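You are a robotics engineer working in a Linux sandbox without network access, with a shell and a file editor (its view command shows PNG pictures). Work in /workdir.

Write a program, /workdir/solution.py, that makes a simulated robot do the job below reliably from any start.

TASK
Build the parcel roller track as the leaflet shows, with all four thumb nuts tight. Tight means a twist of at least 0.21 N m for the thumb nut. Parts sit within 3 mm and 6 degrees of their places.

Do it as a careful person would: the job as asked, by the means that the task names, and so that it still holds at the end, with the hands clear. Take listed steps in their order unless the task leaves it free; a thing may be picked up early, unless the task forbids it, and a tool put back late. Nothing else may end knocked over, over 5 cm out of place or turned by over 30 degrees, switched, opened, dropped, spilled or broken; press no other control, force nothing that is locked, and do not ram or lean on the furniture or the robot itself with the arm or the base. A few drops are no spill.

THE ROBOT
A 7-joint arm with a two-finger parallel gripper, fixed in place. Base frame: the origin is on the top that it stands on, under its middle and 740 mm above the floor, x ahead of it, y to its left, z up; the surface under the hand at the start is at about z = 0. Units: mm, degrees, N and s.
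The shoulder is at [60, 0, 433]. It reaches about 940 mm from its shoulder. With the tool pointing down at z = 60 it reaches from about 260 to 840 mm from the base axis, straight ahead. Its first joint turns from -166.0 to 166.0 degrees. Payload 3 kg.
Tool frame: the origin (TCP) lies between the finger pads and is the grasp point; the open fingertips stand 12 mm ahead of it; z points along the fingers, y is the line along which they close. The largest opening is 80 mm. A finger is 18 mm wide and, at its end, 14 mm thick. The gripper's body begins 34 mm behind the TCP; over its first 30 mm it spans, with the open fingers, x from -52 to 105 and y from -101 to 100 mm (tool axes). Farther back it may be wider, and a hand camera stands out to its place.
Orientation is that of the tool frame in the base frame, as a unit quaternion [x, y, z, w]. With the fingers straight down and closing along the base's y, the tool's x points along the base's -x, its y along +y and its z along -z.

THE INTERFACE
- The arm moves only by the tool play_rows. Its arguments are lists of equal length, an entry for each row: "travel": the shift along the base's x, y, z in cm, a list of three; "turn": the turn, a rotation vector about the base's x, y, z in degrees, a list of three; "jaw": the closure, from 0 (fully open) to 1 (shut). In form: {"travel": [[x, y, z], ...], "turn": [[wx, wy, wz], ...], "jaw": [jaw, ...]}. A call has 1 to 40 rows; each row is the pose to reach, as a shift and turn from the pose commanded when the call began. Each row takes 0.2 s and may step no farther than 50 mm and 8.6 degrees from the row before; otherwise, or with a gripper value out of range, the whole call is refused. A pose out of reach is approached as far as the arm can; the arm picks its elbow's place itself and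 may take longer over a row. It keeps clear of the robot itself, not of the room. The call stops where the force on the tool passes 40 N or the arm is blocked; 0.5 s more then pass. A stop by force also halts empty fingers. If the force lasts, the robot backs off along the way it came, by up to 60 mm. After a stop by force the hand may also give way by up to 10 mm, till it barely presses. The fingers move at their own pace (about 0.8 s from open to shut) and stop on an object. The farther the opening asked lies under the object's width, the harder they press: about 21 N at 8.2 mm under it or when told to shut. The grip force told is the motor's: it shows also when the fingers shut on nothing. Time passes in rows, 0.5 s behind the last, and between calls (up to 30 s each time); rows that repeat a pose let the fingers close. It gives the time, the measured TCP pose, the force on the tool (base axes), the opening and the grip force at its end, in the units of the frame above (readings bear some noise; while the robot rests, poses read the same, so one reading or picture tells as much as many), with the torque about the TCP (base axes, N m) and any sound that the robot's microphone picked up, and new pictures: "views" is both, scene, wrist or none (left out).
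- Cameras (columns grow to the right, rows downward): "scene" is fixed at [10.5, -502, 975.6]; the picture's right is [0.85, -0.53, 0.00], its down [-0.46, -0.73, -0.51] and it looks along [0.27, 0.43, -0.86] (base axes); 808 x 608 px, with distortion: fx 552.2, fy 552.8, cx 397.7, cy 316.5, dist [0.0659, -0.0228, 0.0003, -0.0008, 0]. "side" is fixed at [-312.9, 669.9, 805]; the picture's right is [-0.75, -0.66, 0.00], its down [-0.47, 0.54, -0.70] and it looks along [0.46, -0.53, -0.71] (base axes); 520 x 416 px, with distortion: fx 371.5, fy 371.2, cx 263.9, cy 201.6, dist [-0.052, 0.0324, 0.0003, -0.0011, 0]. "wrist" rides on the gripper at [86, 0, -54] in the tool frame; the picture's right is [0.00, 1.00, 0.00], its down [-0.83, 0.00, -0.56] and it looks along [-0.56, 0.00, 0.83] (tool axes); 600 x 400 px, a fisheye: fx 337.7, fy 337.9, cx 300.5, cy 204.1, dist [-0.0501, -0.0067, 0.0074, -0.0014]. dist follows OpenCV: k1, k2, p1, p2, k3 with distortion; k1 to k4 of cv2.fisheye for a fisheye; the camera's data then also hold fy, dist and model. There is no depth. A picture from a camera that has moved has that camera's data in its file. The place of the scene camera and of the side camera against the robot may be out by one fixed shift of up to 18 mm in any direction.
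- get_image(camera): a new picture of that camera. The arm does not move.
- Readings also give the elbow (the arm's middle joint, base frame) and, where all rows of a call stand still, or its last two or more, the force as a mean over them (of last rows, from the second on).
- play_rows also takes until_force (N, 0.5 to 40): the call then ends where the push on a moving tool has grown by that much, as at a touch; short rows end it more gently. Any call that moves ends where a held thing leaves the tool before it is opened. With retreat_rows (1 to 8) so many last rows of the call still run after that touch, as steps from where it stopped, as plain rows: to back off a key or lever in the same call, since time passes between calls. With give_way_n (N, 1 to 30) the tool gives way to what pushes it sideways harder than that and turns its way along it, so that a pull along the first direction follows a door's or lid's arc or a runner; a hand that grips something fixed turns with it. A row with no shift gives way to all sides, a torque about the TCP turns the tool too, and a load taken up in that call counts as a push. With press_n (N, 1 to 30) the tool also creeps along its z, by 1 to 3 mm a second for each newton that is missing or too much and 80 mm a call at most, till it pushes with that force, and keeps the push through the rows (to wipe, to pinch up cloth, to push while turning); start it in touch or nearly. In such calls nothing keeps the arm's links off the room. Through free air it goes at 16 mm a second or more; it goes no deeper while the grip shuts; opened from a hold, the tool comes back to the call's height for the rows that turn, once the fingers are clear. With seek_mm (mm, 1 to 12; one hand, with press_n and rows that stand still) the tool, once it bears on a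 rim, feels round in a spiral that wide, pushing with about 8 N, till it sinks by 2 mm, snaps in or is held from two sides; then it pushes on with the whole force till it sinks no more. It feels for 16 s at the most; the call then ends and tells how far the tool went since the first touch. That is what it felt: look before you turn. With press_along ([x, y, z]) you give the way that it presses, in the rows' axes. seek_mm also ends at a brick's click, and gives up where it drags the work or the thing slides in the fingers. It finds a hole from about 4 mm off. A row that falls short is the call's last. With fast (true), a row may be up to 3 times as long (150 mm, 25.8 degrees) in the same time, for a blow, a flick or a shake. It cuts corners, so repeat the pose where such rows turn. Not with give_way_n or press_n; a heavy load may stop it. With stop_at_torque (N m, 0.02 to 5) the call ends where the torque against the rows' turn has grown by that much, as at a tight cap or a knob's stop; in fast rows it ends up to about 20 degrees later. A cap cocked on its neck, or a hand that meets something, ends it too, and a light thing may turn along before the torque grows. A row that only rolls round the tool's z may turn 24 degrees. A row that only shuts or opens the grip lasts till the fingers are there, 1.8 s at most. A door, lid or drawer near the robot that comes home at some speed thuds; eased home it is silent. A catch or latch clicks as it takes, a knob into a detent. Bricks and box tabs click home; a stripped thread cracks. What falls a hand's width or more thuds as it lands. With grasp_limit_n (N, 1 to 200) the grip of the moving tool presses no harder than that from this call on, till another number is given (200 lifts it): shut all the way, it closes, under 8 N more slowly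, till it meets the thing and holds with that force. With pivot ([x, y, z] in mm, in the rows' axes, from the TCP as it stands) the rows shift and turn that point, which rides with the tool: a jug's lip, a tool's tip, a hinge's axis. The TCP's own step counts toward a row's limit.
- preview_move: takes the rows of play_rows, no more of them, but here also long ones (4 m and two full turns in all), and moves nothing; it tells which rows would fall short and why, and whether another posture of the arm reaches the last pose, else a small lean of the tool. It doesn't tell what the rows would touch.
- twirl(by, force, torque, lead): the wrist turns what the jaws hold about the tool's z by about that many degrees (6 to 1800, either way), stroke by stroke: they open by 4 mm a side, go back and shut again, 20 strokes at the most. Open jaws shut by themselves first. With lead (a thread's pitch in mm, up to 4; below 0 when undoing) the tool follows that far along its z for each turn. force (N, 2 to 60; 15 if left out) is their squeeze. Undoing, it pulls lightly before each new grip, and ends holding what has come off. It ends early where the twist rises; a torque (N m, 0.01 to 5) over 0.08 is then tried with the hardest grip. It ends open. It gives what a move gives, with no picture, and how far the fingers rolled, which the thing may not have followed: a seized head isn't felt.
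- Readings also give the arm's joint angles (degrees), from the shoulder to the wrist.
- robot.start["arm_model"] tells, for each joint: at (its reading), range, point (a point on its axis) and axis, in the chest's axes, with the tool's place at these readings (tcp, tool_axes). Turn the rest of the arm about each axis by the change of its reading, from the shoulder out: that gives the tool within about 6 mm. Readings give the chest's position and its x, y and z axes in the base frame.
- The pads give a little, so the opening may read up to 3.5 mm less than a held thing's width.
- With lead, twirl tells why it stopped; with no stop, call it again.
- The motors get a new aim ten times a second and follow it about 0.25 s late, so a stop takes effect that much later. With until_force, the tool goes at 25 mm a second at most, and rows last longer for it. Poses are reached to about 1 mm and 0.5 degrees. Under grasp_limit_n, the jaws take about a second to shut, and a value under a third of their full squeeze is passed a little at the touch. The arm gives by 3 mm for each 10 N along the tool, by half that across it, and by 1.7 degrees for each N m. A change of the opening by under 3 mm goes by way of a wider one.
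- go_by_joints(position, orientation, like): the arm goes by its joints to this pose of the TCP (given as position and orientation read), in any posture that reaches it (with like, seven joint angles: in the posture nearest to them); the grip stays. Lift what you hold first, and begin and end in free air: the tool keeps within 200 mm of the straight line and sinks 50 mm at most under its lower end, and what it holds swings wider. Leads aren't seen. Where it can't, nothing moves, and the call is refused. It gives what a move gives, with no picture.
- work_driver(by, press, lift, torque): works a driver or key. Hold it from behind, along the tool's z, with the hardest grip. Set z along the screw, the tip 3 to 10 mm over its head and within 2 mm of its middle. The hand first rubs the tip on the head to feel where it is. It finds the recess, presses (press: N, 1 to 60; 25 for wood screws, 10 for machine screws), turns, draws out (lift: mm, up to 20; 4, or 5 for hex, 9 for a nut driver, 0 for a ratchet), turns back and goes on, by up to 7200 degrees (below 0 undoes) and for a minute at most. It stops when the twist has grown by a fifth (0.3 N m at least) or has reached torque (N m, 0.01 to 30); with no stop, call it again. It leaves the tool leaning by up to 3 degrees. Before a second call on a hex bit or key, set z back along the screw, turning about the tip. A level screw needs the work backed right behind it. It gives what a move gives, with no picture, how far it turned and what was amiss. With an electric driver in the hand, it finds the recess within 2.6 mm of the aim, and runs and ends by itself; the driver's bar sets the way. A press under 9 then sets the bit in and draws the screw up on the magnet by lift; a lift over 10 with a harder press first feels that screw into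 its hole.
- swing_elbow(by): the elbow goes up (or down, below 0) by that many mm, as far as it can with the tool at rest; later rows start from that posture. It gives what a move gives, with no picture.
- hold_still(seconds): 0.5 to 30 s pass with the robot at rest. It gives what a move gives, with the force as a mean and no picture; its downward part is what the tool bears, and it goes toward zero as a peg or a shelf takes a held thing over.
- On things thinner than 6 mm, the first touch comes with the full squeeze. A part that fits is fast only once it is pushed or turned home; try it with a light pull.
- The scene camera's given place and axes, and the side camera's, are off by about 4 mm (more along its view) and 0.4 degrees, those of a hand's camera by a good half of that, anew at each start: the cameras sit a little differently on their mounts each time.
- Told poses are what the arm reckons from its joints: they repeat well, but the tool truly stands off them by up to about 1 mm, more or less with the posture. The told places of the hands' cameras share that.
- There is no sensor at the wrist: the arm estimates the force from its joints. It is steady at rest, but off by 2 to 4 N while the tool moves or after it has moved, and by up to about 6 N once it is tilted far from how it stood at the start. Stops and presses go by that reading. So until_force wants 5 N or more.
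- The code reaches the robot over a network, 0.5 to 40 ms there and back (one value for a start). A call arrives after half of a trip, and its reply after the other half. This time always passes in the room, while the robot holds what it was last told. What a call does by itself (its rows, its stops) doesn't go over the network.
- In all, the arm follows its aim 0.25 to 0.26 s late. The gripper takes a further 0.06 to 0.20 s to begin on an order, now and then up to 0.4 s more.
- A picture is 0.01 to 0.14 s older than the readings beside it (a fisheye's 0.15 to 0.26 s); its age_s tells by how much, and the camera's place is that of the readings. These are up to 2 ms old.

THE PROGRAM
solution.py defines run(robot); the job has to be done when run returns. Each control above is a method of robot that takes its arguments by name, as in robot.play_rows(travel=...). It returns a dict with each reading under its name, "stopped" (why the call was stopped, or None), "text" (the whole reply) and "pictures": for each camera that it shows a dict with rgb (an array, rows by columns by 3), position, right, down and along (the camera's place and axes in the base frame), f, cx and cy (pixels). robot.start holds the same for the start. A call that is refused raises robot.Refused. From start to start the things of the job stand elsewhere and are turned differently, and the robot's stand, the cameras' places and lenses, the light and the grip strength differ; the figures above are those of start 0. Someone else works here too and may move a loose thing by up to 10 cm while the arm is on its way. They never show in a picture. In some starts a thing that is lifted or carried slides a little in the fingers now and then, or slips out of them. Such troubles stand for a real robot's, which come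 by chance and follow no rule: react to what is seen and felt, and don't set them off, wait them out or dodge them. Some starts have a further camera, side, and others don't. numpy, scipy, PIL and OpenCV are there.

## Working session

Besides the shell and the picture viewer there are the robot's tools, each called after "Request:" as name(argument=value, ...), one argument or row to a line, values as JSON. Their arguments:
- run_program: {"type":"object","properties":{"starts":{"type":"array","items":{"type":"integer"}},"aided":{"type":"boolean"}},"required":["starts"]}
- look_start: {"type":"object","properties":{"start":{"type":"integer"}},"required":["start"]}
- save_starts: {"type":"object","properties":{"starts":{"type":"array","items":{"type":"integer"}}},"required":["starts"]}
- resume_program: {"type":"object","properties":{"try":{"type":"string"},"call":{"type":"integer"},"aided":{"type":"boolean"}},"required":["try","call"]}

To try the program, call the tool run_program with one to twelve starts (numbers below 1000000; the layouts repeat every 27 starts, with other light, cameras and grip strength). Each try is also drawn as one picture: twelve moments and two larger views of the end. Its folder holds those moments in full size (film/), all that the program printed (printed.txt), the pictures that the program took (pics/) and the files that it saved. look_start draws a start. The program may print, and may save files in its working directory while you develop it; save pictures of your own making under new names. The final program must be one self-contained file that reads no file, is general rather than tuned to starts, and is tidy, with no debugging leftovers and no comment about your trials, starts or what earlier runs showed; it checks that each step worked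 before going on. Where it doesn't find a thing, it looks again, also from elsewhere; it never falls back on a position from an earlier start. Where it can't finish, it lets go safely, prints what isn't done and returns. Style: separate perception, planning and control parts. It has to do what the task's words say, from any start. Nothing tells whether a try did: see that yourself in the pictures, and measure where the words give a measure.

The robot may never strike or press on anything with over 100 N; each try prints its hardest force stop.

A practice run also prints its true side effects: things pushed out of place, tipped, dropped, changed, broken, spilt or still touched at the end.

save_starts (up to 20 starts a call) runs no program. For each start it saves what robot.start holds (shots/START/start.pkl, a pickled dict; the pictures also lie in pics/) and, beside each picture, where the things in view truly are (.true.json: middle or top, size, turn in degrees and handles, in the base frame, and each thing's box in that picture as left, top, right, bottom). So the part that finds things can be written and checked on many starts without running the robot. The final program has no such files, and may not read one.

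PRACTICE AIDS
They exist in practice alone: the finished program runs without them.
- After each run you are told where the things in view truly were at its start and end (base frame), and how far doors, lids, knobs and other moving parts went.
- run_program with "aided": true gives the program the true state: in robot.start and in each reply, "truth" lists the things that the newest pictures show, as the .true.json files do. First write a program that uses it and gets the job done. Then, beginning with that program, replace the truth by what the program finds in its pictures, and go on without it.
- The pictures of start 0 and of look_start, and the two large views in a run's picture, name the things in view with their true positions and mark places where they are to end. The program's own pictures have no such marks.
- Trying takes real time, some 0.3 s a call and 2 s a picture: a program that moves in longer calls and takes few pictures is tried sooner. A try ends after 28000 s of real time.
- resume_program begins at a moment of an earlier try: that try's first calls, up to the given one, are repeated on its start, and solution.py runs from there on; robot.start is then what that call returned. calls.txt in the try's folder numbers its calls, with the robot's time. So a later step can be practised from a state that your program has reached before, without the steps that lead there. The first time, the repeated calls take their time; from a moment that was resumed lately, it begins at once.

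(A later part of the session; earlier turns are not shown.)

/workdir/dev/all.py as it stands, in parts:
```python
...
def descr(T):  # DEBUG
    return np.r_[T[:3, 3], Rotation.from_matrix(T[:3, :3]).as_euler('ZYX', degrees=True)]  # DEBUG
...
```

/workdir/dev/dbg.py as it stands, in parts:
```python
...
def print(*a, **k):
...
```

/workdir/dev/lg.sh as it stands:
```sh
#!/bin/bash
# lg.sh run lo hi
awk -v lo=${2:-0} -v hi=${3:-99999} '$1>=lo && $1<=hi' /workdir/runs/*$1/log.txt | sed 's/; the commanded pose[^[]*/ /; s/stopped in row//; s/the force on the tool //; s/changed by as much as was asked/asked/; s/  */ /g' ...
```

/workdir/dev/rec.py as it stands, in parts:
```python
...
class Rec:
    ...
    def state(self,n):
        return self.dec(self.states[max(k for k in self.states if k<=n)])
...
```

```bash
cd /workdir/dev; cat src/20_models.py src/25_scene.py; cat src/55_paths.py
```

```text
# ======================================================================================
# The parts in their own axes: x runs along a part, and the fingers close along its y
# ======================================================================================

def ramp(value, low, high):
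    return np.clip((value - low) / (high - low), 0, 1)


def excess_of(colours, weights):
    """A colour difference, relative to the colour's brightness."""
    return colours @ np.array(weights, np.float32) / (colours.max(axis=-1) + 12)


def blue(colours):
    return ramp(excess_of(colours, (-1, 0, 1)), 0.2, 0.36)


def green(colours):
    return ramp(np.minimum(excess_of(colours, (-1, 1, 0)), excess_of(colours, (0, 1, -1))),
                0.10, 0.25)


def red(colours):
    return ramp(excess_of(colours, (1, -1, 0)), 0.36, 0.48)


def yellow(colours):
    return ramp(excess_of(colours, (0, 1, -1)), 0.32, 0.48)


def yellowish(colours):
    """Yellow, even where glare has washed it out."""
    return ramp(excess_of(colours, (0, 1, -1)), 0.2, 0.34)


def woodiness(colours):
    return excess_of(colours, (1, 0, -1)) - red(colours) - yellow(colours)


def grey(colours):
    """Bare metal and white plastic are cooler in colour than the table and the wooden racks."""
    coolness = ramp(excess_of(colours, (-1, 0, 1)), -0.24, 0.02)
    return coolness * (1 - blue(colours)) * (1 - green(colours))


def lightness(colours):
    """How much lighter each pixel is than its surroundings."""
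    levels = np.log(colours.max(axis=-1) + 8)
    return 2.5 * (levels - cv2.blur(levels, (31, 31)))


def whiteness(colours):
    dazzle = 0.2 * ramp(colours.min(axis=-1), 220, 240)
    return lightness(colours) + dazzle - ramp(excess_of(colours, (1, 0, -1)), 0.28, 0.42)


def darkness(colours):
    return -lightness(colours)


@dataclass(eq=False)
class Model:
    """A part's solids and the colour to look for; lines are edges that no solid accounts for."""
    name: str
    solids: list
    tint: object = None
    step: float = 3.0
    lines: list = field(default_factory=list)

    def edges(self, eye):
        pieces = [solid.edges(eye, self.step) for solid in self.solids]
        pieces += [line_samples(*np.array(line, float), self.step) for line in self.lines]
        points, directions = (np.vstack(column) for column in zip(*pieces))
        seen = ~hidden([solid.grown(-0.05) for solid in self.solids], eye, points)
        return points[seen], directions[seen]


@dataclass(eq=False)
class Stance:
    """A way for a part to lie.

    It has the range of the middle's height, half the size from above, the turn from the part's
    upright pose, and how far it may roll and pitch from that.
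    """
    heights: tuple
    outline: tuple
    turn: np.ndarray = field(default_factory=pose)
    sway: tuple = (0, 0)

    @property
    def is_round(self):
        return self.outline[0] == self.outline[1]


@dataclass(eq=False)
class Kind(Model):
    """A kind of loose part, how it is told from its surroundings and how it may be gripped.

    half is half its size, and sure is the edge support that leaves no doubt of a find. The grip
    lies one of the rises above its middle and one of the slides along it, and leans by a pitch.
    Each of the twins is a pose in which it looks the same, and each of the skews is a move that
    the closing fingers can give it. Let go at a slant of up to righting, it falls upright.
    """
    look: object = None
    sure: float = 0.0
    half: tuple = ()
    stances: tuple = ()
    rises: tuple = ()
    slides: tuple = (0,)
    pitches: tuple = (0, 12, -12, 24, -24, 31, 38, 45)
    twins: tuple = (pose(), pose(yaw=180))
    skews: tuple = ()
    righting: float = 0.0

    @property
    def width(self):
        return 2 * self.half[1]

    @property
    def is_ring(self):
        return self.half[0] == self.half[1]

    @property
    def is_bar(self):
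        return self.half[0] > 100

    @property
    def is_roller(self):
        return self.half[1] == self.half[2]

    @property
    def is_square_edged(self):
        return not (self.is_ring or self.is_roller)

    @property
    def skin(self):
        """Points at which the part shows its own colour from any side."""
        if self.is_ring:
            return Rod(pose(), np.multiply(self.half, (0.75, 0.75, 1))).rim(1, 9)[0]
        return np.outer(np.linspace(-0.75, 0.75, 12), (self.half[0], 0, 0))

    @property
    def ends(self):
        return np.outer((-1, 1), (0 if self.is_ring else self.half[0] - 13, 0, 0))


def roller(name, tint):
    solids = [Rod.along_x(15, (-63, 63)), Rod.along_x(14.6, (-64.5, 64.5)),
              Rod.along_x(3.8, (66, 77.6)), Rod.along_x(3.8, (-77.6, -66))]
    stances = [Stance(heights, (64, 15), sway=(0, pitch))
               for heights, pitch in (((15, 27), 4), ((22, 42), 16), ((42, 68), 16))]
    return Kind(name, solids, tint, 2.0, look=tint or grey, sure=0.37, half=(78, 15, 15),
                stances=stances, rises=(4, 7.5, 11), slides=(0, 22, -22, 43, -43),
                righting=9,
                twins=[pose(yaw=yaw, roll=roll) for yaw in (0, 180) for roll in range(-36, 37, 6)],
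                skews=[pose((0, -1.5, 0)), pose((0, 1.5, 0))]
                + [pose(yaw=yaw) for yaw in (-15, 15, -28, 28, -40, 40, -49, 49)])


def bar(name, thickness, tint, look, rises):
    z = (-thickness / 2, thickness / 2)
    solids = [Box.spanning((-185, 185), (-9.5, 9.5), z), Bore.upright(4.7, z, (172, 0)),
              Bore.upright(4.7, z, (-172, 0))]
    stances = [Stance((z[1], z[1] + 20), (185, 9.5), sway=(0, 2)),
               Stance((9, 27), (185, 8), pose(roll=90), (35, 2)),
               Stance((22, 62), (185, 9.5), sway=(0, 8))]
    return Kind(name, solids, tint, 1.2, look=look, sure=0.47, half=(185, 9.5, z[1]),
                stances=stances, rises=rises, slides=(0, 22, -22, 45, -45, 65, -65),
                pitches=(0, 12, -12), skews=[pose(roll=roll) for roll in (-5, 5, -10, 10)],
                righting=np.degrees(np.arctan2(19, thickness)) - 10)


def ring(name, solids, bore, **traits):
    """A part that goes over a stud; the first of its solids is the widest and the uppermost."""
    radius, top = solids[0].half[0], solids[0].frame[2, 3] + solids[0].half[2]
    stances = [Stance((top, top + 9), (radius, radius)),
               Stance((top, top + 9), (radius, radius), sway=(30, 30)),
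               Stance((radius - 1, radius + 9), (top, radius), pose(pitch=90), (0, 8)),
               Stance((20, 62), (radius, radius), sway=(20, 20)),
               Stance((20, 62), (top, radius), pose(pitch=90), (0, 8))]
    return Kind(name, solids + [Bore.upright(bore, (-top, top))], None, 1.5,
                half=(radius, radius, top), stances=stances, righting=27,
                pitches=(0, 15, -15, 28, 38, 47, -38, -47),
                twins=[pose(yaw=yaw) for yaw in range(0, 360, 20)], **traits)


STEEL_ROLLER = roller("steel roller", None)
BRAKE_ROLLER = roller("brake roller", green)
END_STOP = Kind("end stop", [Box.spanning((-62, 62), (-4, 4), (-25, 25)),
                             Box.spanning((62, 78), (-4, 4), (-25, -16)),
                             Box.spanning((-78, -62), (-4, 4), (-25, -16))],
                red, 2.5, look=red, sure=0.3, half=(78, 4, 25),
                stances=[Stance((25, 38), (64, 9)), Stance((4, 4), (62, 25), pose(roll=90)),
                         Stance((10, 36), (62, 24), pose(roll=90), (25, 12)),
                         Stance((36, 62), (62, 24), pose(roll=90), (25, 12)),
                         Stance((25, 38), (70, 9), pose(roll=180), (9, 3))],
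                rises=(19, 21, 24), slides=(0, 20, -20, 40, -40),
                skews=[pose(roll=roll) for roll in (-6, 6, -12, 12, -18, 18)])
KEEPER_BAR = bar("keeper bar", 4, None, grey, (4, 6.5, 9.5))
GUIDE_RAIL = bar("guide rail", 12, yellowish, yellow, (4, 6.5))
SPACER = ring("spacer", [Rod.upright(9, (-10, 10))], 4.4,
              look=whiteness, sure=0.43, rises=(11,))
THUMB_NUT = ring("thumb nut", [Rod.upright(13.8, (-3.5, 7.5)), Rod.upright(8, (-7.5, -3.5))], 4.1,
                 look=darkness, sure=0.52, rises=(10.5,))
KINDS = [GUIDE_RAIL, KEEPER_BAR, BRAKE_ROLLER, STEEL_ROLLER, END_STOP, THUMB_NUT, SPACER]

RAIL_TOP, STUD_TOP = 40.0, 90.0
STUDS = list(itertools.product((-172, 172), (-78, 78)))
NOTCHES = [-140 + 42 * index for index in range(7)] + [147]


def frame_model():
    """The frame: x points to its red end."""
    solids = [Box.spanning((-185, 185), y, (4, RAIL_TOP)) for y in ((-88, -68), (68, 88))]
    solids += [Box.spanning((x - 15, x + 15), (-68, 68), (4, 11.5)) for x in (-165, 0, 165)]
    solids += [Rod.upright(3.95, (RAIL_TOP, STUD_TOP), stud) for stud in STUDS]
    lines = [((x + lip, 68.5 * side, RAIL_TOP), (x + lip, 79 * side, RAIL_TOP))
             for x, lip, side in itertools.product(NOTCHES, (-6.4, 6.4), (-1, 1))]
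    return Model("frame", solids, None, 3.0, lines)


FRAME = frame_model()


def finger_solids(opening):
    """The fingers in the tool's axes, a little oversize."""
    solids = []
    for side in (-1, 1):
        tip, root = np.sort(side * (opening / 2 + np.array([(-0.5, 15), (2, 30)])))
        solids += [Box.spanning((-10, 10), tip, (-9, 12)), Box.spanning((-12, 12), root, (-45, -7))]
    return solids


def finger_lines(side):
    """The edges of one open finger that the hand camera sees."""
    lines = [((9, 49.3, -5), (9, 49.3, 8)), ((9, 54.26, -5), (9, 54.26, 8)),
             ((9, 41, 9.09), (9, 52.5, 9.09)), ((7, 48.04, -6), (-7, 48.04, -6)),
             ((-8.28, 41, -6), (-8.28, 47.5, -6))]
    return list(np.array(lines) * (1, side, 1))


OPEN_FINGERS = Model("fingers", [], None, 0.5, finger_lines(-1) + finger_lines(1))
FINGER_WHITE = [(9, y, z) for y in (-51.8, 51.8) for z in range(-4, 8, 2)]


def outline(*corners):
    return list(zip(corners, corners[1:] + corners[:1]))


TABLE_HALF = (399, 599)
TABLE = Model("table", [], None, 12.0, outline(*[
    (x * TABLE_HALF[0], y * TABLE_HALF[1], 0) for x, y in ((-1, -1), (1, -1), (1, 1), (-1, 1))]))
LEAFLET = Model("leaflet", [], None, 8.0,
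                outline((0, -210, 0), (148.5, -210, 257.2), (148.5, 210, 257.2), (0, 210, 0)))

# In the table's axes, x towards the wall: wall, window sill and what the next tables carry.
FURNITURE = [Box.spanning((400, 900), (-2000, 2000), (-500, 2000)),
             Box.spanning((338, 400), (-2000, 2000), (296, 350)),
             Box.spanning((-400, 400), (680, 2000), (0, 100)),
             Box.spanning((-400, 400), (-2000, -680), (0, 100))]
LEAFLET_BOARD = Box(pose((77.7, 0, 126.6), pitch=30), (4, 212, 151))
GROUND = Box.spanning((-2000, 2000), (-2000, 2000), (-500, 0))
FRAME_BLOCK = Box.spanning((-187, 187), (-93, 93), (0, STUD_TOP))
RED_CROSSBAR = Box.spanning((130, 200), (-68, 68), (0, 75))


@dataclass(eq=False)
class Part:
    """A part at a pose; stance and support tell how it was last seen."""
    model: Kind
    where: np.ndarray
    stance: Stance = None
    support: float = 0.0

    @property
    def solids(self):
        return placed(self.model.solids, self.where)

    @property
    def spheres(self):
        """Centres and radii of a row of spheres that covers the part."""
        girth = max(self.model.half[1:])
        reach = max(self.model.half[0] - girth, 0)
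        centres = np.outer(np.linspace(-reach, reach, 1 + int(reach / 12)), (1, 0, 0))
        return apply(self.where, centres), np.full(len(centres), girth)

    def offset_from(self, where):
        """How far its ends are from where they would be at another pose."""
        ends = self.model.ends
        return float(length(apply(self.where, ends) - apply(where, ends)).max())


def solids_of(parts):
    return [solid for part in parts for solid in part.solids]


@dataclass
class Room:
    table: np.ndarray
    leaflet: np.ndarray

    @property
    def furniture(self):
        solids = placed(FURNITURE, self.table) + [LEAFLET_BOARD.moved(self.leaflet)]
        return [solid.grown(2) for solid in solids]

    def ground(self, height):
        """The table up to a height; the air is free only past its edge on the robot's side."""
        return Box.spanning((-TABLE_HALF[0] - 3, 2000), (-2000, 2000), (-500, height)).moved(
            self.table)

    @property
    def cover(self):
        """What hides the table from the camera."""
        return OWN_BASE + self.furniture[1:2] + self.furniture[-1:]


class Racks:
    """The wooden racks, which are low plates with pegs, on the covered cells of a chart."""

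    PLATE, PEGS = 8.0, 23.0

    def __init__(self, chart, covered):
        outside, inside = (np.maximum(ndimage.distance_transform_edt(cells) - 0.5, 0)
                           for cells in (~covered, covered))
        self.chart, self.margins = chart, chart.cell * (outside - inside)

    def margin(self, points):
        """How far the points lie beside the racks, as seen from above."""
        return self.chart.look_up(self.margins, points)

    def distance(self, points, heights):
        return signed_distance(np.stack([self.margin(points), points[..., 2] - heights], axis=-1))


@dataclass
class Scene:
    """What is known of the workplace.

    The built parts are kept in the frame's axes. felt holds spots where a finger met something,
    and failed the tool poses that went wrong.
    """
    room: Room
    frame: np.ndarray
    racks: Racks
    loose: list = field(default_factory=list)
    built: list = field(default_factory=list)
    felt: list = field(default_factory=list)
    failed: list = field(default_factory=list)

    def work(self):
        """The solids of the frame and of all that has been built on it."""
        return placed(FRAME.solids + solids_of(self.built), self.frame)

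    def things(self, without=None):
        return self.work() + solids_of(part for part in self.loose if part is not without)

    def obstacles(self, without=None):
        return [self.room.ground(0)] + self.room.furniture + self.felt + self.things(without)

    def airspace(self, floor=58):
        """The generous bounds that the arm stays outside of; floor is the height of the clutter."""
        tall = [part.solids[0] for part in self.loose
                if part.where[2, 3] + part.model.half[2] > floor + 20]
        return [self.room.ground(floor), FRAME_BLOCK.moved(self.frame)] + self.room.furniture + tall


OWN_BERTH = 28.0  # go_by_joints wants about this much room between the hand and the robot
FINGER_SPHERES = np.vstack([
    np.vstack([(x * 7.5, 1.5, 10.5, 1.5), (x * 7.5, 12.5, 10.5, 1.5), (x * 6, 7, 7, 3),
               sphere_row((x * 6, 11.3, 0), (x * 6, 23.6, -30), 3, 7)]) for x in (-1, 0, 1)])


def hand_spheres(opening, load=None):
    """Spheres on the hand, its fingers and a load (a part in the tool's axes)."""
    finger = FINGER_SPHERES + (0, opening / 2, 0, 0)
    spheres = [HAND_SPHERES, finger, finger * (1, -1, 1, 1)]
    if load is not None:
        spheres.append(np.column_stack(load.spheres))
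    return np.vstack(spheres)


def arm_gap(frames, solids):
    """How far the links from the upper arm to the wrist stay from the solids."""
    return gap(solids, *arm_spheres(frames, HAND_SPHERES[:0]))


def shortfall(value, wanted):
    return np.maximum(wanted - value, 0)


def strain(joints):
    """A cost for postures near joint limits, stretched out, or with elbow or wrist swung aside."""
    return (np.abs(joints[:, 2]) / 30 + np.abs(joints[:, 4]) / 60
            + shortfall(joints[:, 1], -20) / 20 + shortfall(joints[:, 3], 60) / 10
            + shortfall(limit_room(joints), 15) / 3)


def crowding(ways, hand, solids, racks):
    """For each of some series of tool poses, a cost for the hand's nearness to things.

    The fingers may go between the pegs of the racks, but the hand's body stays above them.
    """
    ways, reach = np.asarray(ways), length(hand[:, :3]).max() + 80
    centres = carried(ways.reshape(-1, 4, 4), hand).reshape(*ways.shape[:2], -1, 3)
    heights = np.where(np.arange(len(hand)) < len(HAND_SPHERES), Racks.PEGS, Racks.PLATE)
    distances = [racks.distance(centres, heights)] + [
        solid.distance(centres) for solid in solids
        if solid.distance(ways[:, -1, :3, 3]).min() < reach]
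    gaps = (np.array(distances) - hand[:, 3]).min(axis=(2, 3)).T
    return np.where((gaps > -4).all(axis=1),
                    length(shortfall(gaps, 6)) / 2 + 5 * length(shortfall(gaps, 0)), np.inf)


def easy_postures(tool, hand, solids, berth=OWN_BERTH):
    """The postures that reach a tool pose with room to spare, and a cost for each."""
    joints = postures(tool)[::2]
    frames = link_frames(joints)
    own, room = own_gap(frames, hand), arm_gap(frames, solids)
    costs = strain(joints) + shortfall(own, 25) / 5 + shortfall(room, 40) / 8
    usable = (own > berth) & (room > 12)
    return joints[usable], costs[usable]


def best_stance(tool, hand, solids, onward=None):
    """The cost and the posture of the easiest way to a tool pose, and on to some easy postures."""
    joints, costs = easy_postures(tool, hand, solids)
    if len(joints) and onward is not None:
        jumps = np.abs(joints[:, None] - onward[0]).max(axis=-1)
        costs = (costs + onward[1][jumps.argmin(axis=1)]
                 + np.where(jumps.min(axis=1) < 36, jumps.min(axis=1) / 15, np.inf)) / 2
    return (costs.min(), joints[costs.argmin()]) if np.isfinite(costs).any() else (np.inf, None)


def clearances(joints, hand, solids):
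    frames = link_frames(joints)
    return gap(solids, *arm_spheres(frames, hand)), own_gap(frames, hand)


def leg_is_free(start, end, hand, solids, berth):
    """Whether a straight move of the joints keeps clear of the solids and of the robot itself."""
    count = 3 + int(np.abs(end - start)[:4].max() / 2 + np.abs(end - start)[4:].max() / 6)
    return all(gaps.min() > min(wanted, gaps[0], gaps[-1]) - 2 for wanted, gaps in zip(
        (berth, OWN_BERTH), clearances(np.linspace(start, end, count), hand, solids)))


def nearest_postures(tools, joints):
    """For each of the tool poses that can be reached, the posture most like a given one."""
    options = [postures(tool, 6) for tool in tools]
    return [found[length(found - joints).argmin()] for found in options if len(found)]


def way_out(joints, hand, solids):
    """Postures that lead step by step from a tight place into the open."""
    shifts = 45 * unit(np.array(list(itertools.product((-1, 0, 1), (-1, 0, 1), (0, 1)))))
    chain = []
    for _ in range(6):
        tools = [shifted(link_frames(joints)[-1][0], shift) for shift in shifts]
        options = np.array([joints] + nearest_postures(tools, joints))
        frames = link_frames(options)
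        gaps = [gap([solid], *arm_spheres(frames, hand)) for solid in solids]
        tightness = np.exp(-np.array(gaps + [own_gap(frames, hand)]) / 30).sum(axis=0)
        joints = options[(tightness + length(options - joints) / 600).argmin()]
        chain.append(joints)
    return chain


HIGH_BENDS = ((-20, 0, 157, 0, 44), (-3, 0, 139, 0, 44), (-13, 0, 138, 0, 55))


def detours(start, goal):
    """Postures that may serve as way points: over both ends, and high up between them."""
    found, bearings = [], []
    for joints in (start, goal):
        tool = link_frames(joints)[-1][0]
        outward = (tool[:3, 3] - SHOULDER) * (1, 1, 0)
        bearings.append(heading(outward))
        inward = unit(outward) * np.clip(400 - length(outward), -130, 130)
        found += nearest_postures([shifted(tool, shift) for shift in (
            (0, 0, 90), inward * 0.5 + (0, 0, 30), inward + (0, 0, 110))], joints)
    for bearing, share in itertools.product((*bearings, np.mean(bearings)), (0, 0.5, 1)):
        roll = np.clip(start[6] + share * (goal[6] - start[6]), *(JOINT_RANGE[6] + (10, -10)))
        found += [np.array([bearing, *bends, roll]) for bends in HIGH_BENDS]
    for near, far in ((start, goal), (goal, start)):
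        for share in (0.33, 0.66):
            found.append(np.array([near[0], -5, near[2] / 2, 150, near[4] * share, 15,
                                   np.clip(near[6] * share + far[6] * (1 - share), -195, 105)]))
    return found


def shortest_route(nodes, hand, solids, barred, berth):
    """The shortest free chain of postures from the first node to the second, leg by leg."""
    room, own = clearances(np.array(nodes), hand, solids)
    usable = {1, *np.flatnonzero((room > berth) & (own > OWN_BERTH))}
    weights = np.array([1.5, 1.5, 1, 1, 0.5, 0.5, 0.3])
    queue, reached = [(0.0, 0.0, (0,))], set()
    while queue:
        _, spent, chain = heapq.heappop(queue)
        last, leg = chain[-1], [nodes[index] for index in chain[-2:]]
        if last in reached or (last and (any(np.allclose(other, leg, atol=8) for other in barred)
                                         or not leg_is_free(*leg, hand, solids, berth))):
            continue
        if last == 1:
            return [(nodes[first], nodes[second]) for first, second in zip(chain, chain[1:])]
        reached.add(last)
        for index in usable - reached:
            cost = spent + 15 + length((nodes[index] - nodes[last]) * weights)
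            heapq.heappush(queue, (cost + length((nodes[1] - nodes[index]) * weights), cost,
                                   chain + (index,)))
    return []


def plan_route(start, goal, hand, solids, barred=()):
    """The legs of a free route that has none of the barred ones; there may be none."""
    route = shortest_route([start, goal] + detours(start, goal), hand, solids, barred, 28)
    if route:
        return route
    out, back = way_out(start, hand, solids), way_out(goal, hand, solids)
    nodes = [start, goal] + out + back + detours(out[-1], back[-1])
    return (shortest_route(nodes, hand, solids, barred, 28)
            or shortest_route(nodes, hand, solids, barred, 14))
```

```bash
cd /workdir/dev; ./lg.sh 047_start104 250 320 200 | head -120; cat rec.py
```

```text
 252 429 held [-0.1 -0. -0. 0. 0.4 0. ] 0.53
 252 429 frame 0.2 0.54
 255 434 held [-0.1 -0. 0.3 0. -0.1 -0. ] 0.53
 255 434 ends [0.2 0.5]
 260 440 frame 0.6 0.57
 260 440 seat [ 0.5 0.6 0.5 0. -0.5 -0. ] 0.54
 260 440 clearing keeper bar
 269 462 see [320.3 58.2 19.5 0.3 -0.1 -0. ] [ 0.7 0.2 -0.2] 0.65 0.59 0
 269 462 pick 7 [-0. 4. 0.] 0 25 [ 31. 22. -0. 158. 108. 0. 103.]
 273 470 see [320.6 58.1 19.3 0.2 0.3 -0. ] [ 0.3 -0.1 -0.2] 0.62 0.63 0
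 276 476 miss [ 0. -0.1 0.2]
 277 477 gap 18.0
 280 482 set down [ 27.5 633.9 12.2] 0
 297 521 stop: 1: passed its limit at 40 N (the readings are from after the stop); the c [ 27.2 634.4 12.6]
 307 536 search [(array([ 27.3, 636.4, 1.3, 44.9, -0.1, 0. ]), 0.51)]
 307 536 end stop [147. 0. 55.]
 309 543 see [ 284.7 739.7 30.5 -180. -0. 0. ] [-0.1 -1.1 -0.9] 0.41 0.41 0
 309 543 pick 5 [-0. 19. 0.] 0 17 [73. 66. -0. 59. 0. 55. 73.]
 314 557 see [284.9 740.3 31.6 179.9 -0. 0. ] [0.2 0.6 1.1] 0.43 0.51 0
 317 568 miss [-0.1 0.3 -0.2]
 318 569 gap 7.8
from truth import *
MODELS={m.name:m for m in KINDS+[FRAME]}
class Rec:
    def __init__(self,run):
        self.dir=glob.glob(f'/workdir/runs/*{run}')[-1]; d=pickle.load(open(self.dir+'/rec.pkl','rb')); self.__dict__.update(d); self.cache={}; self.files=dict(zip(sorted(self.truth),sorted(glob.glob(self.dir+'/pics/*_wrist.png'),key=lambda f:int(f.split('/')[-1].split('_')[0]))[1:]))
    def view(self,n,tool=None):
        if n not in self.cache:
            v=View(pic(self.files[n]),np.eye(4) if tool is None else tool,80); v.mount=self.cal[0]; v.image=v.image*self.cal[1]; v.number=n
            if len(self.cache)>30: self.cache.clear()
            self.cache[n]=v
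        return copy.copy(self.cache[n])
    def dec(self,x):
        t=x[0]
        if t=='view': v=self.view(x[1],x[2]); v.tool=x[2]; v.cover=self.dec(x[3]); return v
        if t=='stance': return MODELS[x[1]].stances[x[2]]
        if t=='model': return MODELS[x[1]]
        if t=='solid': return globals()[x[1]](np.vstack([np.float64(x[2]),(0,0,0,1)]),x[3])
        if t=='obj':
            o=globals()[x[1]].__new__(globals()[x[1]]); o.__dict__.update({k:self.dec(v) for k,v in x[2].items()}); return o
        if t=='list': return [self.dec(v) for v in x[1]]
        return x[1]
    def calls(self,name,lo=0,hi=1e9):
        for nm,n,a,r in self.rec:
            if nm==name and lo<=n<=hi: yield n,self.dec(a),self.dec(r)
    def state(self,n):
        return self.dec(self.states[max(k for k in self.states if k<=n)])
    def true(self,n,part):
        T=self.truth.get(n) or []
        if isinstance(T,dict): T=T.get('things',T)
        T=[t for t in T if t['name']==part.model.name]
        t=min(T,key=lambda t:length(t['centre']-part.where[:3,3]),default=None)
        return t if t and length(t['centre']-part.where[:3,3])<25 else None
```

```bash
cd /workdir; d=$(ls -d runs/*047_start104); sed -n 280,303p $d/calls.txt | cut -c1-400; ls $d | head -20
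```

```text
280 481.5 s play_rows
281 494.6 s go_by_joints
282 497.3 s go_by_joints
283 498.6 s go_by_joints
284 499.9 s go_by_joints
285 501.8 s go_by_joints
286 503.8 s go_by_joints
287 505.5 s go_by_joints
288 507.3 s go_by_joints
289 509.0 s go_by_joints
290 510.7 s go_by_joints
291 512.4 s go_by_joints
292 513.8 s go_by_joints
293 515.1 s go_by_joints
294 516.1 s play_rows
295 517.2 s play_rows
296 520.1 s play_rows
297 521.0 s play_rows
298 522.5 s play_rows
299 523.8 s play_rows
300 525.7 s go_by_joints
301 526.4 s play_rows
302 529.3 s go_by_joints
303 530.0 s play_rows
calls.txt
film
film.png
log.txt
pics
printed.txt
rec.pkl
solution.py
```

```bash
cd /workdir/dev; ./lg.sh 047_start88 0 5000 170 | awk '$1>330' | head -90
```

```text
 333 610 wiggled to -4.8
 335 611 held [-0.3 -0. 0. -0.1 0.3 0. ] 0.62
 335 611 ends [ 0.5 -0.5]
 342 622 frame 0.3 0.57
 342 622 seat [-0.2 -1.1 -0.4 0. 0.2 -0.5] 0.63
 342 622 keeper bar [ 0. -78. 42.]
 346 632 see [371.6 -92.2 19.3 -0.1 -0.5 0. ] [ 2.1 0. -1.8] 0.57 0.74 0
 346 632 pick 15 [45. 4. 0.] 0 25 [-15. 22. 0. 158. -1. -1. -14.]
 351 642 see [371.6 -92.4 19.4 -0.1 0.1 0. ] [-0.1 -0.2 0.1] 0.58 0.66 0
 354 647 miss [ 0.5 0.2 -0.1]
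 355 648 gap 18.2
 358 653 stop: 6: the held thing left the tool [ 416.7 -112.1 104.4]
 358 653 Setback: the keeper bar slipped out of the fingers.
 369 671 search [(array([ 370.6, -110.6, 17.7, 0.8, -0. , 0. ]), 0.52)]
 369 671 keeper bar [ 0. -78. 42.]
 375 689 see [ 369.9 -110.4 19.2 0.7 -0.4 0. ] [-0.7 0.2 1.5] 0.62 0.78 0
 375 689 pick 27 [45. 6.5 0. ] 0 25 [-18. 22. 0. 157. -1. 0. -17.]
 380 700 see [ 369.9 -110.5 19.3 0.7 -0.1 0. ] [-0. -0.1 0. ] 0.64 0.69 0
 383 705 stop: 12: asked [ 415.3 -110.2 34.3]
 383 705 miss [0.4 0.4 8.5]
 385 707 stop: 4: asked [ 414.9 -108.1 34.7]
 385 707 miss [0.1 0.2 8.9]
 387 710 stop: 4: asked [ 414.7 -111.4 34.3]
 387 710 miss [-0.2 -0.4 8.5]
 390 713 Setback: something was in the way of the fingers at the keeper bar.
 392 715 keeper bar [ 0. -78. 42.]
 397 729 see [ 369.5 -110.6 19.7 0.9 -0.2 0. ] [-0.4 -0.1 0.4] 0.63 0.77 0
 397 729 pick 31 [65. 6.5 0. ] 0 25 [-17. 23. 0. 154. -0. 3. -17.]
 401 738 see [ 369.9 -110.8 19.1 0.8 -0. 0. ] [ 0.4 -0.2 -0.5] 0.64 0.7 0
 404 744 stop: 11: asked [ 435.6 -110.2 34.6]
 404 744 miss [0.8 0.3 8.9]
 406 746 stop: 4: asked [ 434.7 -107.5 34.5]
 406 746 miss [-0.2 -0.4 8.8]
 408 748 stop: 4: asked [ 435.6 -111.7 34.5]
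 408 748 miss [ 0.8 -0.2 8.8]
 411 752 Setback: something was in the way of the fingers at the keeper bar.
 413 754 keeper bar [ 0. -78. 42.]
 418 766 see [ 369.5 -110.8 19.7 0.9 -0.1 0. ] [-0.4 -0. 0.6] 0.63 0.76 0
 418 766 pick 38 [ 22. 4. -12.] 13 27 [ 8. 23. -20. 153. 2. 15. -12.]
 422 778 see [ 369.4 -110.6 19.6 0.8 -0.2 0. ] [-0.1 0.2 -0.1] 0.67 0.75 0
 425 783 stop: 11: asked [ 393.6 -109.1 34.9]
 425 783 miss [-0.2 0.1 11.5]
 427 786 stop: 4: asked [ 393.7 -107.2 34.7]
 427 786 miss [-0. 0.2 11.5]
 429 788 stop: 4: asked [ 393.8 -111.5 34.6]
 429 788 miss [ 0.1 0.6 11. ]
 432 791 Setback: something was in the way of the fingers at the keeper bar.
 434 794 keeper bar [ 0. -78. 42.]
 439 810 see [ 370.1 -110.8 19.5 0.8 -0.1 0. ] [ 0.7 -0.1 -0.1] 0.58 0.74 0
 439 810 pick 40 [-45. 6.5 0. ] 5 27 [-42. 20. 3. 166. -44. -4. 4.]
 442 820 see [ 370.6 -111.2 19.1 0.7 0.3 0. ] [ 0.5 -0.4 -0.3] 0.61 0.76 0
 445 825 stop: 11: asked [ 325.9 -113.5 36.8]
 445 825 miss [ 0.1 0.2 11. ]
 447 827 stop: 4: asked [ 326.3 -110.4 36.4]
 447 827 miss [ 0.6 -0.7 10.3]
 449 829 stop: 4: asked [ 325.6 -115.3 36.7]
 449 829 miss [-0.1 0. 11. ]
 452 833 Setback: something was in the way of the fingers at the keeper bar.
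 454 835 keeper bar [ 0. -78. 42.]
 459 850 see [ 369.4 -110.7 20. 1. -0.1 0. ] [-1.3 0.4 0.9] 0.62 0.76 0
 459 850 pick 37 [-22. 6.5 0. ] 5 27 [-43. 20. 9. 164. -32. -2. -4.]
 463 860 see [ 370. -111. 19.2 0.7 0.2 0. ] [ 0.6 -0.3 -0.8] 0.66 0.74 0
 466 865 stop: 12: asked [ 348.5 -112.6 36.7]
 466 865 miss [ 0.4 -0.2 11. ]
 468 868 stop: 4: asked [ 347.7 -110.9 36.8]
 468 868 miss [-0.3 0.1 11. ]
 470 870 stop: 4: asked [ 348.3 -114.9 36.7]
 470 870 miss [ 0.3 0.1 11.2]
 473 873 Setback: something was in the way of the fingers at the keeper bar.
 475 876 keeper bar [ 0. -78. 42.]
 480 890 see [ 369.5 -110.7 19.9 0.8 -0.1 0. ] [-0.5 0.3 0.7] 0.61 0.76 0
 480 890 pick 41 [65. 6.5 0. ] 5 27 [ -31. 27. -9. 146. -140. -12. -78.]
 485 902 see [ 369.8 -111. 19.3 0.7 0. 0. ] [ 0.3 -0.2 -0.6] 0.61 0.69 0
 488 907 stop: 12: asked [ 305.1 -113.7 36.6]
 488 907 miss [-0.3 -0.4 10.9]
 490 910 stop: 4: asked [ 305.9 -115.4 36.6]
 490 910 miss [-1.1 -0.1 11.1]
 492 912 stop: 4: asked [ 303.9 -111.2 36.5]
 492 912 miss [ 0.9 0.1 10.6]
 495 915 Setback: something was in the way of the fingers at the keeper bar.
 497 918 ## 5, in _advance3
 497 918 Traceback (most recent call last):
 497 918 ## robot 918 s, real 1135 s, cpu 170 s
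```

```bash
cd /workdir/dev; ./lg.sh 047_start104 0 260 170 | grep -n -B8 -A8 "in the way" | head -90
```

```text
19- 70 143 pick 4 [-0. 4. 0.] 6 36 [ 96. 36. -9. 127. -1. 15. -18.]
20- 73 149 see [109.2 540.4 15.3 108. -0.4 -0.1] [-0.4 -0.4 -0.4] 0.51 0.57 0
21- 76 154 stop: 10: asked [108.3 539.9 31.3]
22- 76 154 miss [-0.1 0.7 12. ]
23- 78 156 stop: 4: asked [105.7 539.2 31.1]
24- 78 156 miss [ 0.1 -0. 12.1]
25- 80 158 stop: 4: asked [108.9 540.1 31.3]
26- 80 158 miss [-0.1 -0.7 12. ]
27: 83 161 Setback: something was in the way of the fingers at the steel roller.
28- 85 164 steel roller [-56. 0. 34.]
29- 87 168 see [259.1 600.5 23.8 89.9 0.3 0. ] [-1. -0. 1.6] 0.63 0.63 0
30- 87 168 pick 2 [-0. 4. 0.] 0 36 [ 72. 44. -0. 105. 0. 31. -18.]
31- 90 173 see [259.4 600.3 23.6 90. -0.3 0. ] [ 0.2 -0.3 -0.2] 0.56 0.53 0
32- 93 178 miss [-0.5 0.4 0.4]
33- 94 179 gap 29.4
34- 96 182 place 1 4 [ 53. 18. 0. 153. -1. 8. 52.]
35- 99 186 held [-0.1 -0. -0. 0.1 0.2 0. ] 0.48
--
98- 222 383 pick 13 [-0. 4. 0.] 6 36 [ 97. 36. -10. 127. -1. 16. -18.]
99- 225 389 see [109.2 540.2 15.6 108. -0.2 -0.1] [-0.4 -0.3 -0.1] 0.5 0.57 0
100- 228 394 stop: 11: asked [107.7 539.2 30.9]
101- 228 394 miss [-0.4 -0.1 11.4]
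102- 230 396 stop: 4: asked [106.2 538.4 30.8]
103- 230 396 miss [-0.7 0.2 11.5]
104- 232 398 stop: 4: asked [110. 540.2 31.4]
105- 232 398 miss [-0.2 0.4 11.7]
106: 235 401 Setback: something was in the way of the fingers at the steel roller.
107- 237 404 steel roller [70. 0. 34.]
108- 239 408 see [109.4 541.1 15.4 108.6 1.3 -0.1] [ 0.1 0.9 -0.1] 0.52 0.52 0
109- 239 408 pick 14 [-22. 4. 0.] 6 36 [ 96. 34. -10. 130. -2. 15. -18.]
110- 242 413 see [109.3 540.3 15.2 108. -0.4 -0.1] [-0.1 -0.8 -0.2] 0.5 0.55 0
111- 245 418 miss [-0.3 0.5 0.4]
112- 246 419 gap 29.1
113- 248 422 place 8 17.5 [ 37. 14. -0. 165. 1. 1. -146.]
114- 252 429 held [-0.1 -0. -0. 0. 0.4 0. ] 0.53
```

```bash
cd /workdir/dev; cat > t100.py <<'E'
from rec import *
r=Rec('047_start88')
sc,todo,slack,load,j=r.state(376)
for p in sc.loose: print(p.model.name, descr(p.where), round(p.support,2))
print([ (s.kind.name,s.seat[:3,3]) for s in todo[:3]])
print(descr(sc.frame))
for t in r.truth[max(k for k in r.truth if k<=380)]: print(t['name'],np.round(t['centre'],1), t.get('turn'))
E
OMP_NUM_THREADS=1 python3 t100.py; ./lg.sh 047_start88 0 5000 170 | awk '$1>270 && $1<335'
```

```text
guide rail [ 368.95 -176.35   25.87   -0.07    0.05    0.  ] 0.65
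guide rail [ 365.4  -225.4    26.39    0.18    0.28    0.  ] 0.58
keeper bar [ 371.74 -134.17   21.77    0.01   -1.6     0.  ] 0.62
thumb nut [ 309.24 -397.54    8.14   -0.11   -0.      0.  ] 0.71
thumb nut [ 117.42 -346.75    8.55   -0.11   -0.     -0.  ] 0.68
thumb nut [ 239.84 -303.63   15.94   -0.11    0.     -0.  ] 0.66
thumb nut [ 579.09 -289.31    8.4    -0.11    0.      0.  ] 0.64
spacer [ 302.25 -308.48   18.83   -0.11    0.     -0.  ] 0.66
spacer [ 382.85 -287.91   19.24   -0.11    0.     -0.  ] 0.64
spacer [ 153.1  -416.04   13.58   -0.11    0.      0.  ] 0.55
spacer [ 368.24 -377.52   11.04   -0.11    0.     -0.  ] 0.54
keeper bar [ 370.65 -110.63   17.73    0.83   -0.02    0.  ] 0.52
[('keeper bar', array([  0., -78.,  42.])), ('keeper bar', array([ 0., 78., 42.])), ('spacer', array([-172.,  -78.,   54.]))]
[307.69 138.91   0.   -93.76   0.     0.  ]
track frame [308. 139.  45.] None
steel roller [316. 279.  34.] None
steel roller [308. 152.  34.] None
steel roller [311. 195.  34.] None
steel roller [302.  69.  34.] None
brake roller [305. 111.  34.] None
steel roller [313. 237.  34.] None
brake roller [300.  27.  34.] None
end stop [298.  -8.  55.] None
keeper bar [ 369. -110.   20.] None
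guide rail [ 370. -176.   24.] None
keeper bar [ 370. -134.   20.] None
guide rail [ 367. -225.   24.] None
spacer [ 384. -288.   18.] None
spacer [ 155. -418.   10.] None
spacer [ 369. -377.   10.] None
 271 492 held [-0.9 -0.1 1.7 0.3 -0.8 -0. ] 0.56
 271 492 frame 0.3 0.53
 276 500 held [ 0.1 0.1 0.3 -0. -0.5 0. ] 0.57
 276 500 ends [0.1 1.1]
 281 507 frame 0.2 0.59
 281 507 seat [-0.7 0.1 0.9 0. 0.4 0. ] 0.58
 281 507 end stop [147. 0. 55.]
 284 512 see [ 335.4 590.9 31.2 -179.9 -0. -0. ] [-0.9 1.3 -1.6] 0.44 0.44 0
 284 512 pick 6 [-0. 19. 0.] 0 17 [ 66. 43. -1. 102. 2. 35. -116.]
 287 521 see [335.2 590.6 31.7 179.9 0. -0. ] [-0.2 -0.3 0.6] 0.5 0.6 0
 290 531 miss [-0.2 0.2 -0.4]
 291 532 gap 7.8
 297 544 ## test: letting go [ 54.1 471. 113.5]
 298 545 Setback: the end stop was let go for the test.
 304 553 search [(array([ 53.7, 458.5, 23.4, 179.9, 0. , -0. ]), 0.56)]
 304 553 end stop [147. 0. 55.]
 307 561 see [ 53.6 457.9 22.5 179.8 0. -0. ] [-0.2 -0.6 -0.9] 0.48 0.48 0
 307 561 pick 6 [-0. 19. 0.] 0 17 [ 92. 25. -1. 143. 2. 12. -90.]
 310 570 see [ 53.7 458.7 24.1 179.8 0. 0. ] [0.1 0.8 1.6] 0.49 0.58 0
 314 581 miss [ 0.8 -0. 0.2]
 315 582 gap 7.8
 318 586 held [ 1.1 -0. -0.1 -0.1 -0. -0.1] 0.64
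 318 586 place 6 2 [ 17. 15. -28. 155. -149. -14. -36.]
 320 589 held [ 0.1 -0. -0.1 0. -0.2 -0. ] 0.55
 322 591 held [ 0. -0. -0.1 -0. -0.1 0. ] 0.6
 324 594 held [ 0. 0. -0.1 0. 0.8 0.1] 0.62
 326 596 held [-0.2 -0.1 0.6 -0.1 0. -0. ] 0.58
 328 599 held [-0.1 -0. 0.4 -0. -0.1 0. ] 0.52
 329 600 held [-0.1 -0. 0.2 -0. -0.1 -0. ] 0.53
 329 600 frame 1.7 0.52
 333 610 wiggled to -4.8
```

```bash
cd /workdir/dev; cat > t101.py <<'E'
from rec import *
from util import *
r=Rec('047_start88')
ks=sorted(r.files); print([k for k in ks if 358<k<385])
ims=[cv2.imread(r.files[k]) for k in ks if 358<k<385][:6]
while len(ims)<6: ims.append(ims[0]*0)
cv2.imwrite('/workdir/v/a.png',np.vstack([np.hstack(ims[:3]),np.hstack(ims[3:6])]))
E
OMP_NUM_THREADS=1 python3 t101.py; cat dbg.py | head -80; cat build.py
```

```text
[362, 364, 367, 369, 372, 375, 380]
# ---- development hooks (not part of the final program)
import pickle as _pk, time as _tm, builtins as _bi
_LOG = open("log.txt", "w"); _REC = []; _STATES = {}; _TRUTH = {}; _TOOLS = {}


class _Proxy:
    def __init__(self, robot):
        self._r, self.n, self.t, self.Refused, self.start = robot, 0, 0.0, robot.Refused, robot.start

    def __getattr__(self, name):
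        def call(**k):
            self.n += 1
            r = getattr(self._r, name)(**k)
            self.t = r.get("time_s", self.t)
            if k.get("views"):
                _TRUTH[self.n] = r.get("truth")
            if r.get("sound") or "heard" in r["text"]:
                print("   sound", r.get("sound") or r["text"][r["text"].find("heard"):][:40].split("\n")[0])
            return r
        return call


_RACKS = {}; _P = None; _SETBACKS = []


def print(*a, **k):
    s = " ".join(str(x) for x in a)
    _LOG.write(f"{_P.n if _P else 0:4d} {_P.t if _P else 0:5.0f} {s}\n"); _LOG.flush()
    if s.startswith("Setback"):
        _SETBACKS.append(s)
    if s.startswith(("Setback", "Not done", "The roller", "##")):
        _bi.print(_P.n, s[:150])


def _enc(x):
    if isinstance(x, View):
        return ("view", x.number, x.tool, _enc(x.cover))
    if isinstance(x, Racks):
        return _RACKS.setdefault(id(x), ("obj", "Racks", dict(margins=("raw", np.float32(x.margins)), chart=("obj", "Chart", {k: ("raw", np.float32(v)) for k, v in x.chart.__dict__.items()}), keep=("raw", None))))
    if isinstance(x, Stance):
        return next(("stance", k.name, i) for k in KINDS for i, s in enumerate(k.stances) if s is x)
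    if isinstance(x, Model):
        return ("model", x.name)
    if isinstance(x, Solid):
        return ("solid", type(x).__name__, np.float32(x.frame[:3]), np.float32(x.half))
    if isinstance(x, (Part, Scene, Room, Step, Fit, Errand, Racks, Chart)):
        return ("obj", type(x).__name__, {k: _enc(v) for k, v in x.__dict__.items()})
    if isinstance(x, (list, tuple)):
        return ("list", [_enc(v) for v in x])
    return ("raw", x)


def _record(name):
    inner = globals()[name]

    def outer(*a):
        args = _enc(a); r = inner(*a)
        if name != "examine" or not _IN_FIND:
            _REC.append((name, _P.n, args, _enc(r)))
        return r
    globals()[name] = outer


_IN_FIND = []
_find = find_parts


def find_parts(*a):
    _IN_FIND.append(1)
    try:
        return _find(*a)
    finally:
        _IN_FIND.pop()


for _n in ("examine", "fit_held", "fit_seated", "measure_frame", "find_parts"):
    _record(_n)
_look = Arm.look


import sys,glob
src=''.join(open(f).read() for f in sorted(glob.glob('/workdir/dev/src/*.py')))
args=[a for a in sys.argv[1:] if a!='final']
if 'final' in sys.argv: src=''.join(l for l in src.splitlines(True) if '# DEBUG' not in l)
for f in args: src+='\n\n'+open('/workdir/dev/'+f).read()
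open('/workdir/solution.py','w').write(src.rstrip('\n')+'\n')
```

View /workdir/v/a.png

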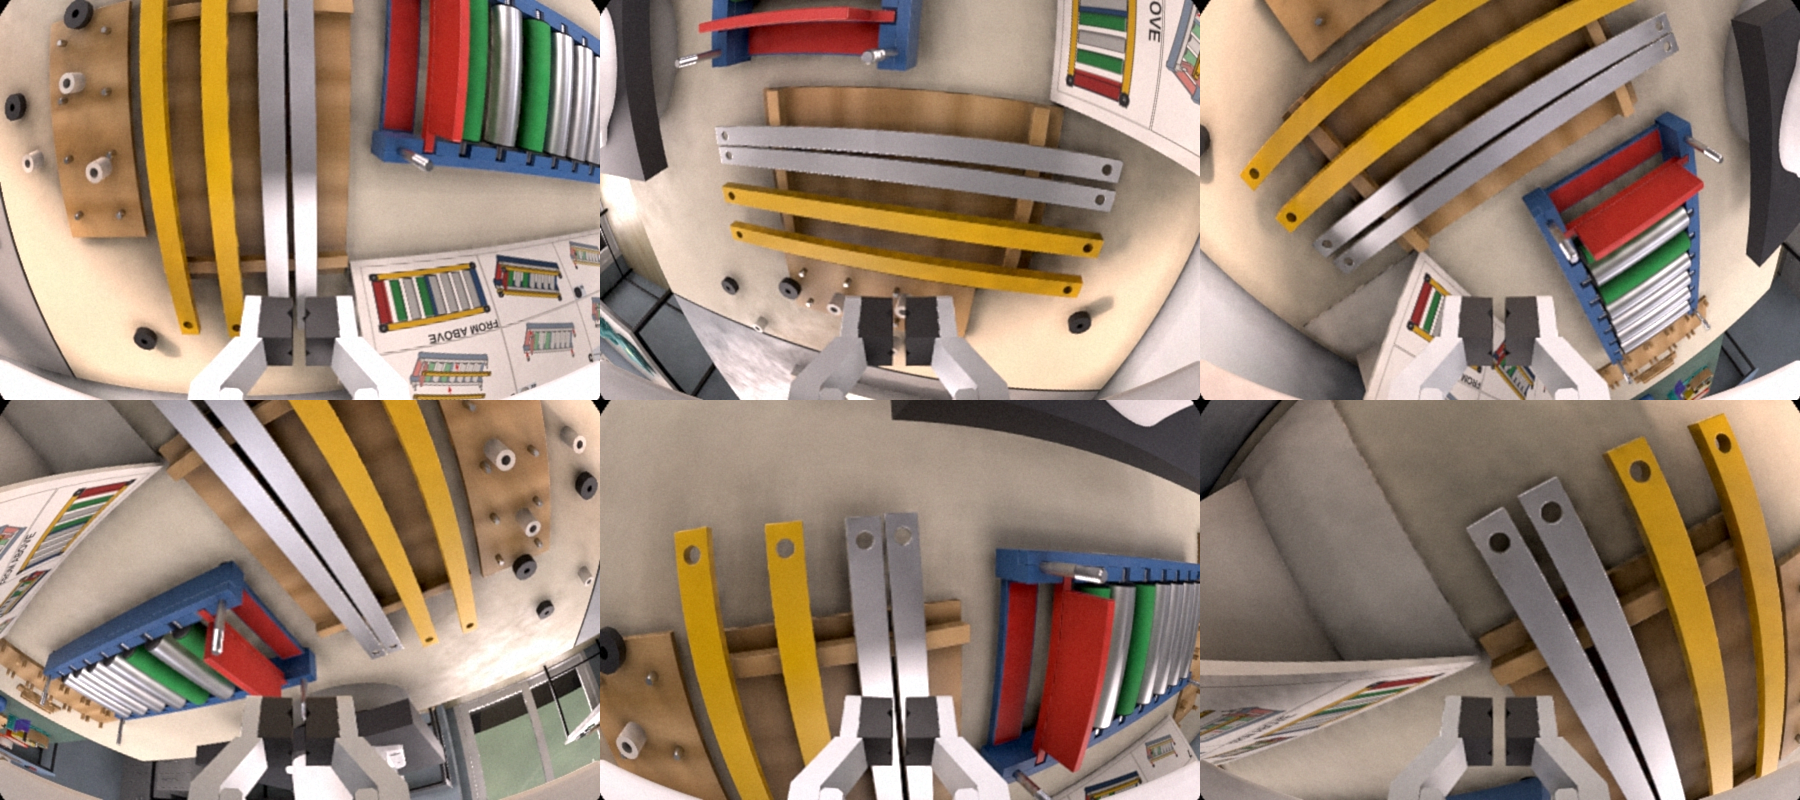

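```bash
cd /workdir/dev; cp -r src src_bak_s14; cat tgt2.py; sed -n 80,200p dbg.py; grep -n "^def gap" -A10 src/10_geometry.py
```

```text
def _build(self):
    print("## t0", _tm.strftime("%H:%M:%S"))
    if self.arm.robot.start["time_s"] > 1:
        done, self.todo = self.todo[:9], self.todo[9:]
        built = [Part(s.kind, s.seat) for s in done]
        ff = find_frame; globals()['find_frame'] = lambda room, views, b: ff(room, views, b or built)
        fi = Scout.find
        def find(sc, kind, *a):
            sc.scene.built = sc.scene.built or built
            return [] if kind is KEEPER_BAR and not self.lost and not sc.scene.loose[-1:] == ['x'] and not _ARMED else fi(sc, kind, *a)
        Scout.find = find
        self.scout.survey(self.todo); _ARMED.append(1)
        self.todo = self.todo[:1]
        self.lost = Part(KEEPER_BAR, pose((349, 200, 135), 90), KEEPER_BAR.stances[0]); self.recover()
        return _old_build(self)
    self.scout.survey(self.todo)
    step = [s for s in self.todo if s.kind is END_STOP][0]; self.todo = [step]
    part = [p for p in self.scene.loose if p.model is END_STOP][0]
    self.take(self.approach(part, step))
    which = int(abs(self.arm.robot.start["position"][0]) * 10) % 3
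    if which == 0:
        self.carry(step); self.arm.move(shifted(self.arm.tool, -130 * self.scene.frame[:3, 0]))
    elif which == 1:
        self.arm.move(raised(shifted(self.arm.tool, (-60, -60, 0)), 30))
    else:
        e = plan_set_down(self.scene, self.arm.load, 17); self.start(e); self.arm.move(e.tool @ pose((0, 0, -70), roll=25))
    print("## let go", which, self.arm.tool[:3, 3])
    self.lost = self.arm.carried_part(); self.arm.grip(40); self.recover()
    _old_build(self)
    print("## t1", _tm.strftime("%H:%M:%S"))


_ARMED = []
_old_build = Builder.build
Builder.build = _build

def _look2(self):
    v = _look(self); v.number = _P.n; _TOOLS[_P.n] = (self.tool, self.opening)
    return v


Arm.look = _look2
_advance = Builder.advance


def _dump(b):
    c = b.arm.calibration
    _pk.dump(dict(rec=_REC, states=_STATES, truth=_TRUTH, tools=_TOOLS, cal=(c.mount, c.gain) if c else None), open("rec.pkl", "wb"))


def _advance2(self):
    _STATES[_P.n] = _enc([self.scene, self.todo, self.slack, self.arm.load, self.arm.joints])
    _dump(self)
    if _P.t > 2700 or len(_SETBACKS) > 9:
        raise KeyboardInterrupt
    _advance(self)


Builder.advance = _advance2


def _prepare(builder):
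    pass


def run(robot):
    global _P
    _P = _Proxy(robot); t0 = _tm.time()
    builder = Builder(_P)
    _prepare(builder)
    try:
        builder.build()
        builder.finish()
    except BaseException:
        import traceback; print("## " + traceback.format_exc()[-140:]); print(traceback.format_exc())
    _dump(builder)
    print(f"## robot {_P.t:.0f} s, real {_tm.time() - t0:.0f} s, cpu {_tm.process_time():.0f} s")
218:def gap(solids, centres, radii):
219-    """The least distance of spheres (last but one axis) from the solids."""
220-    least = np.full(np.shape(centres)[:-2], np.inf)
221-    for solid in solids:
222-        least = np.minimum(least, (solid.distance(centres) - radii).min(axis=-1))
223-    return least
224-
225-
```

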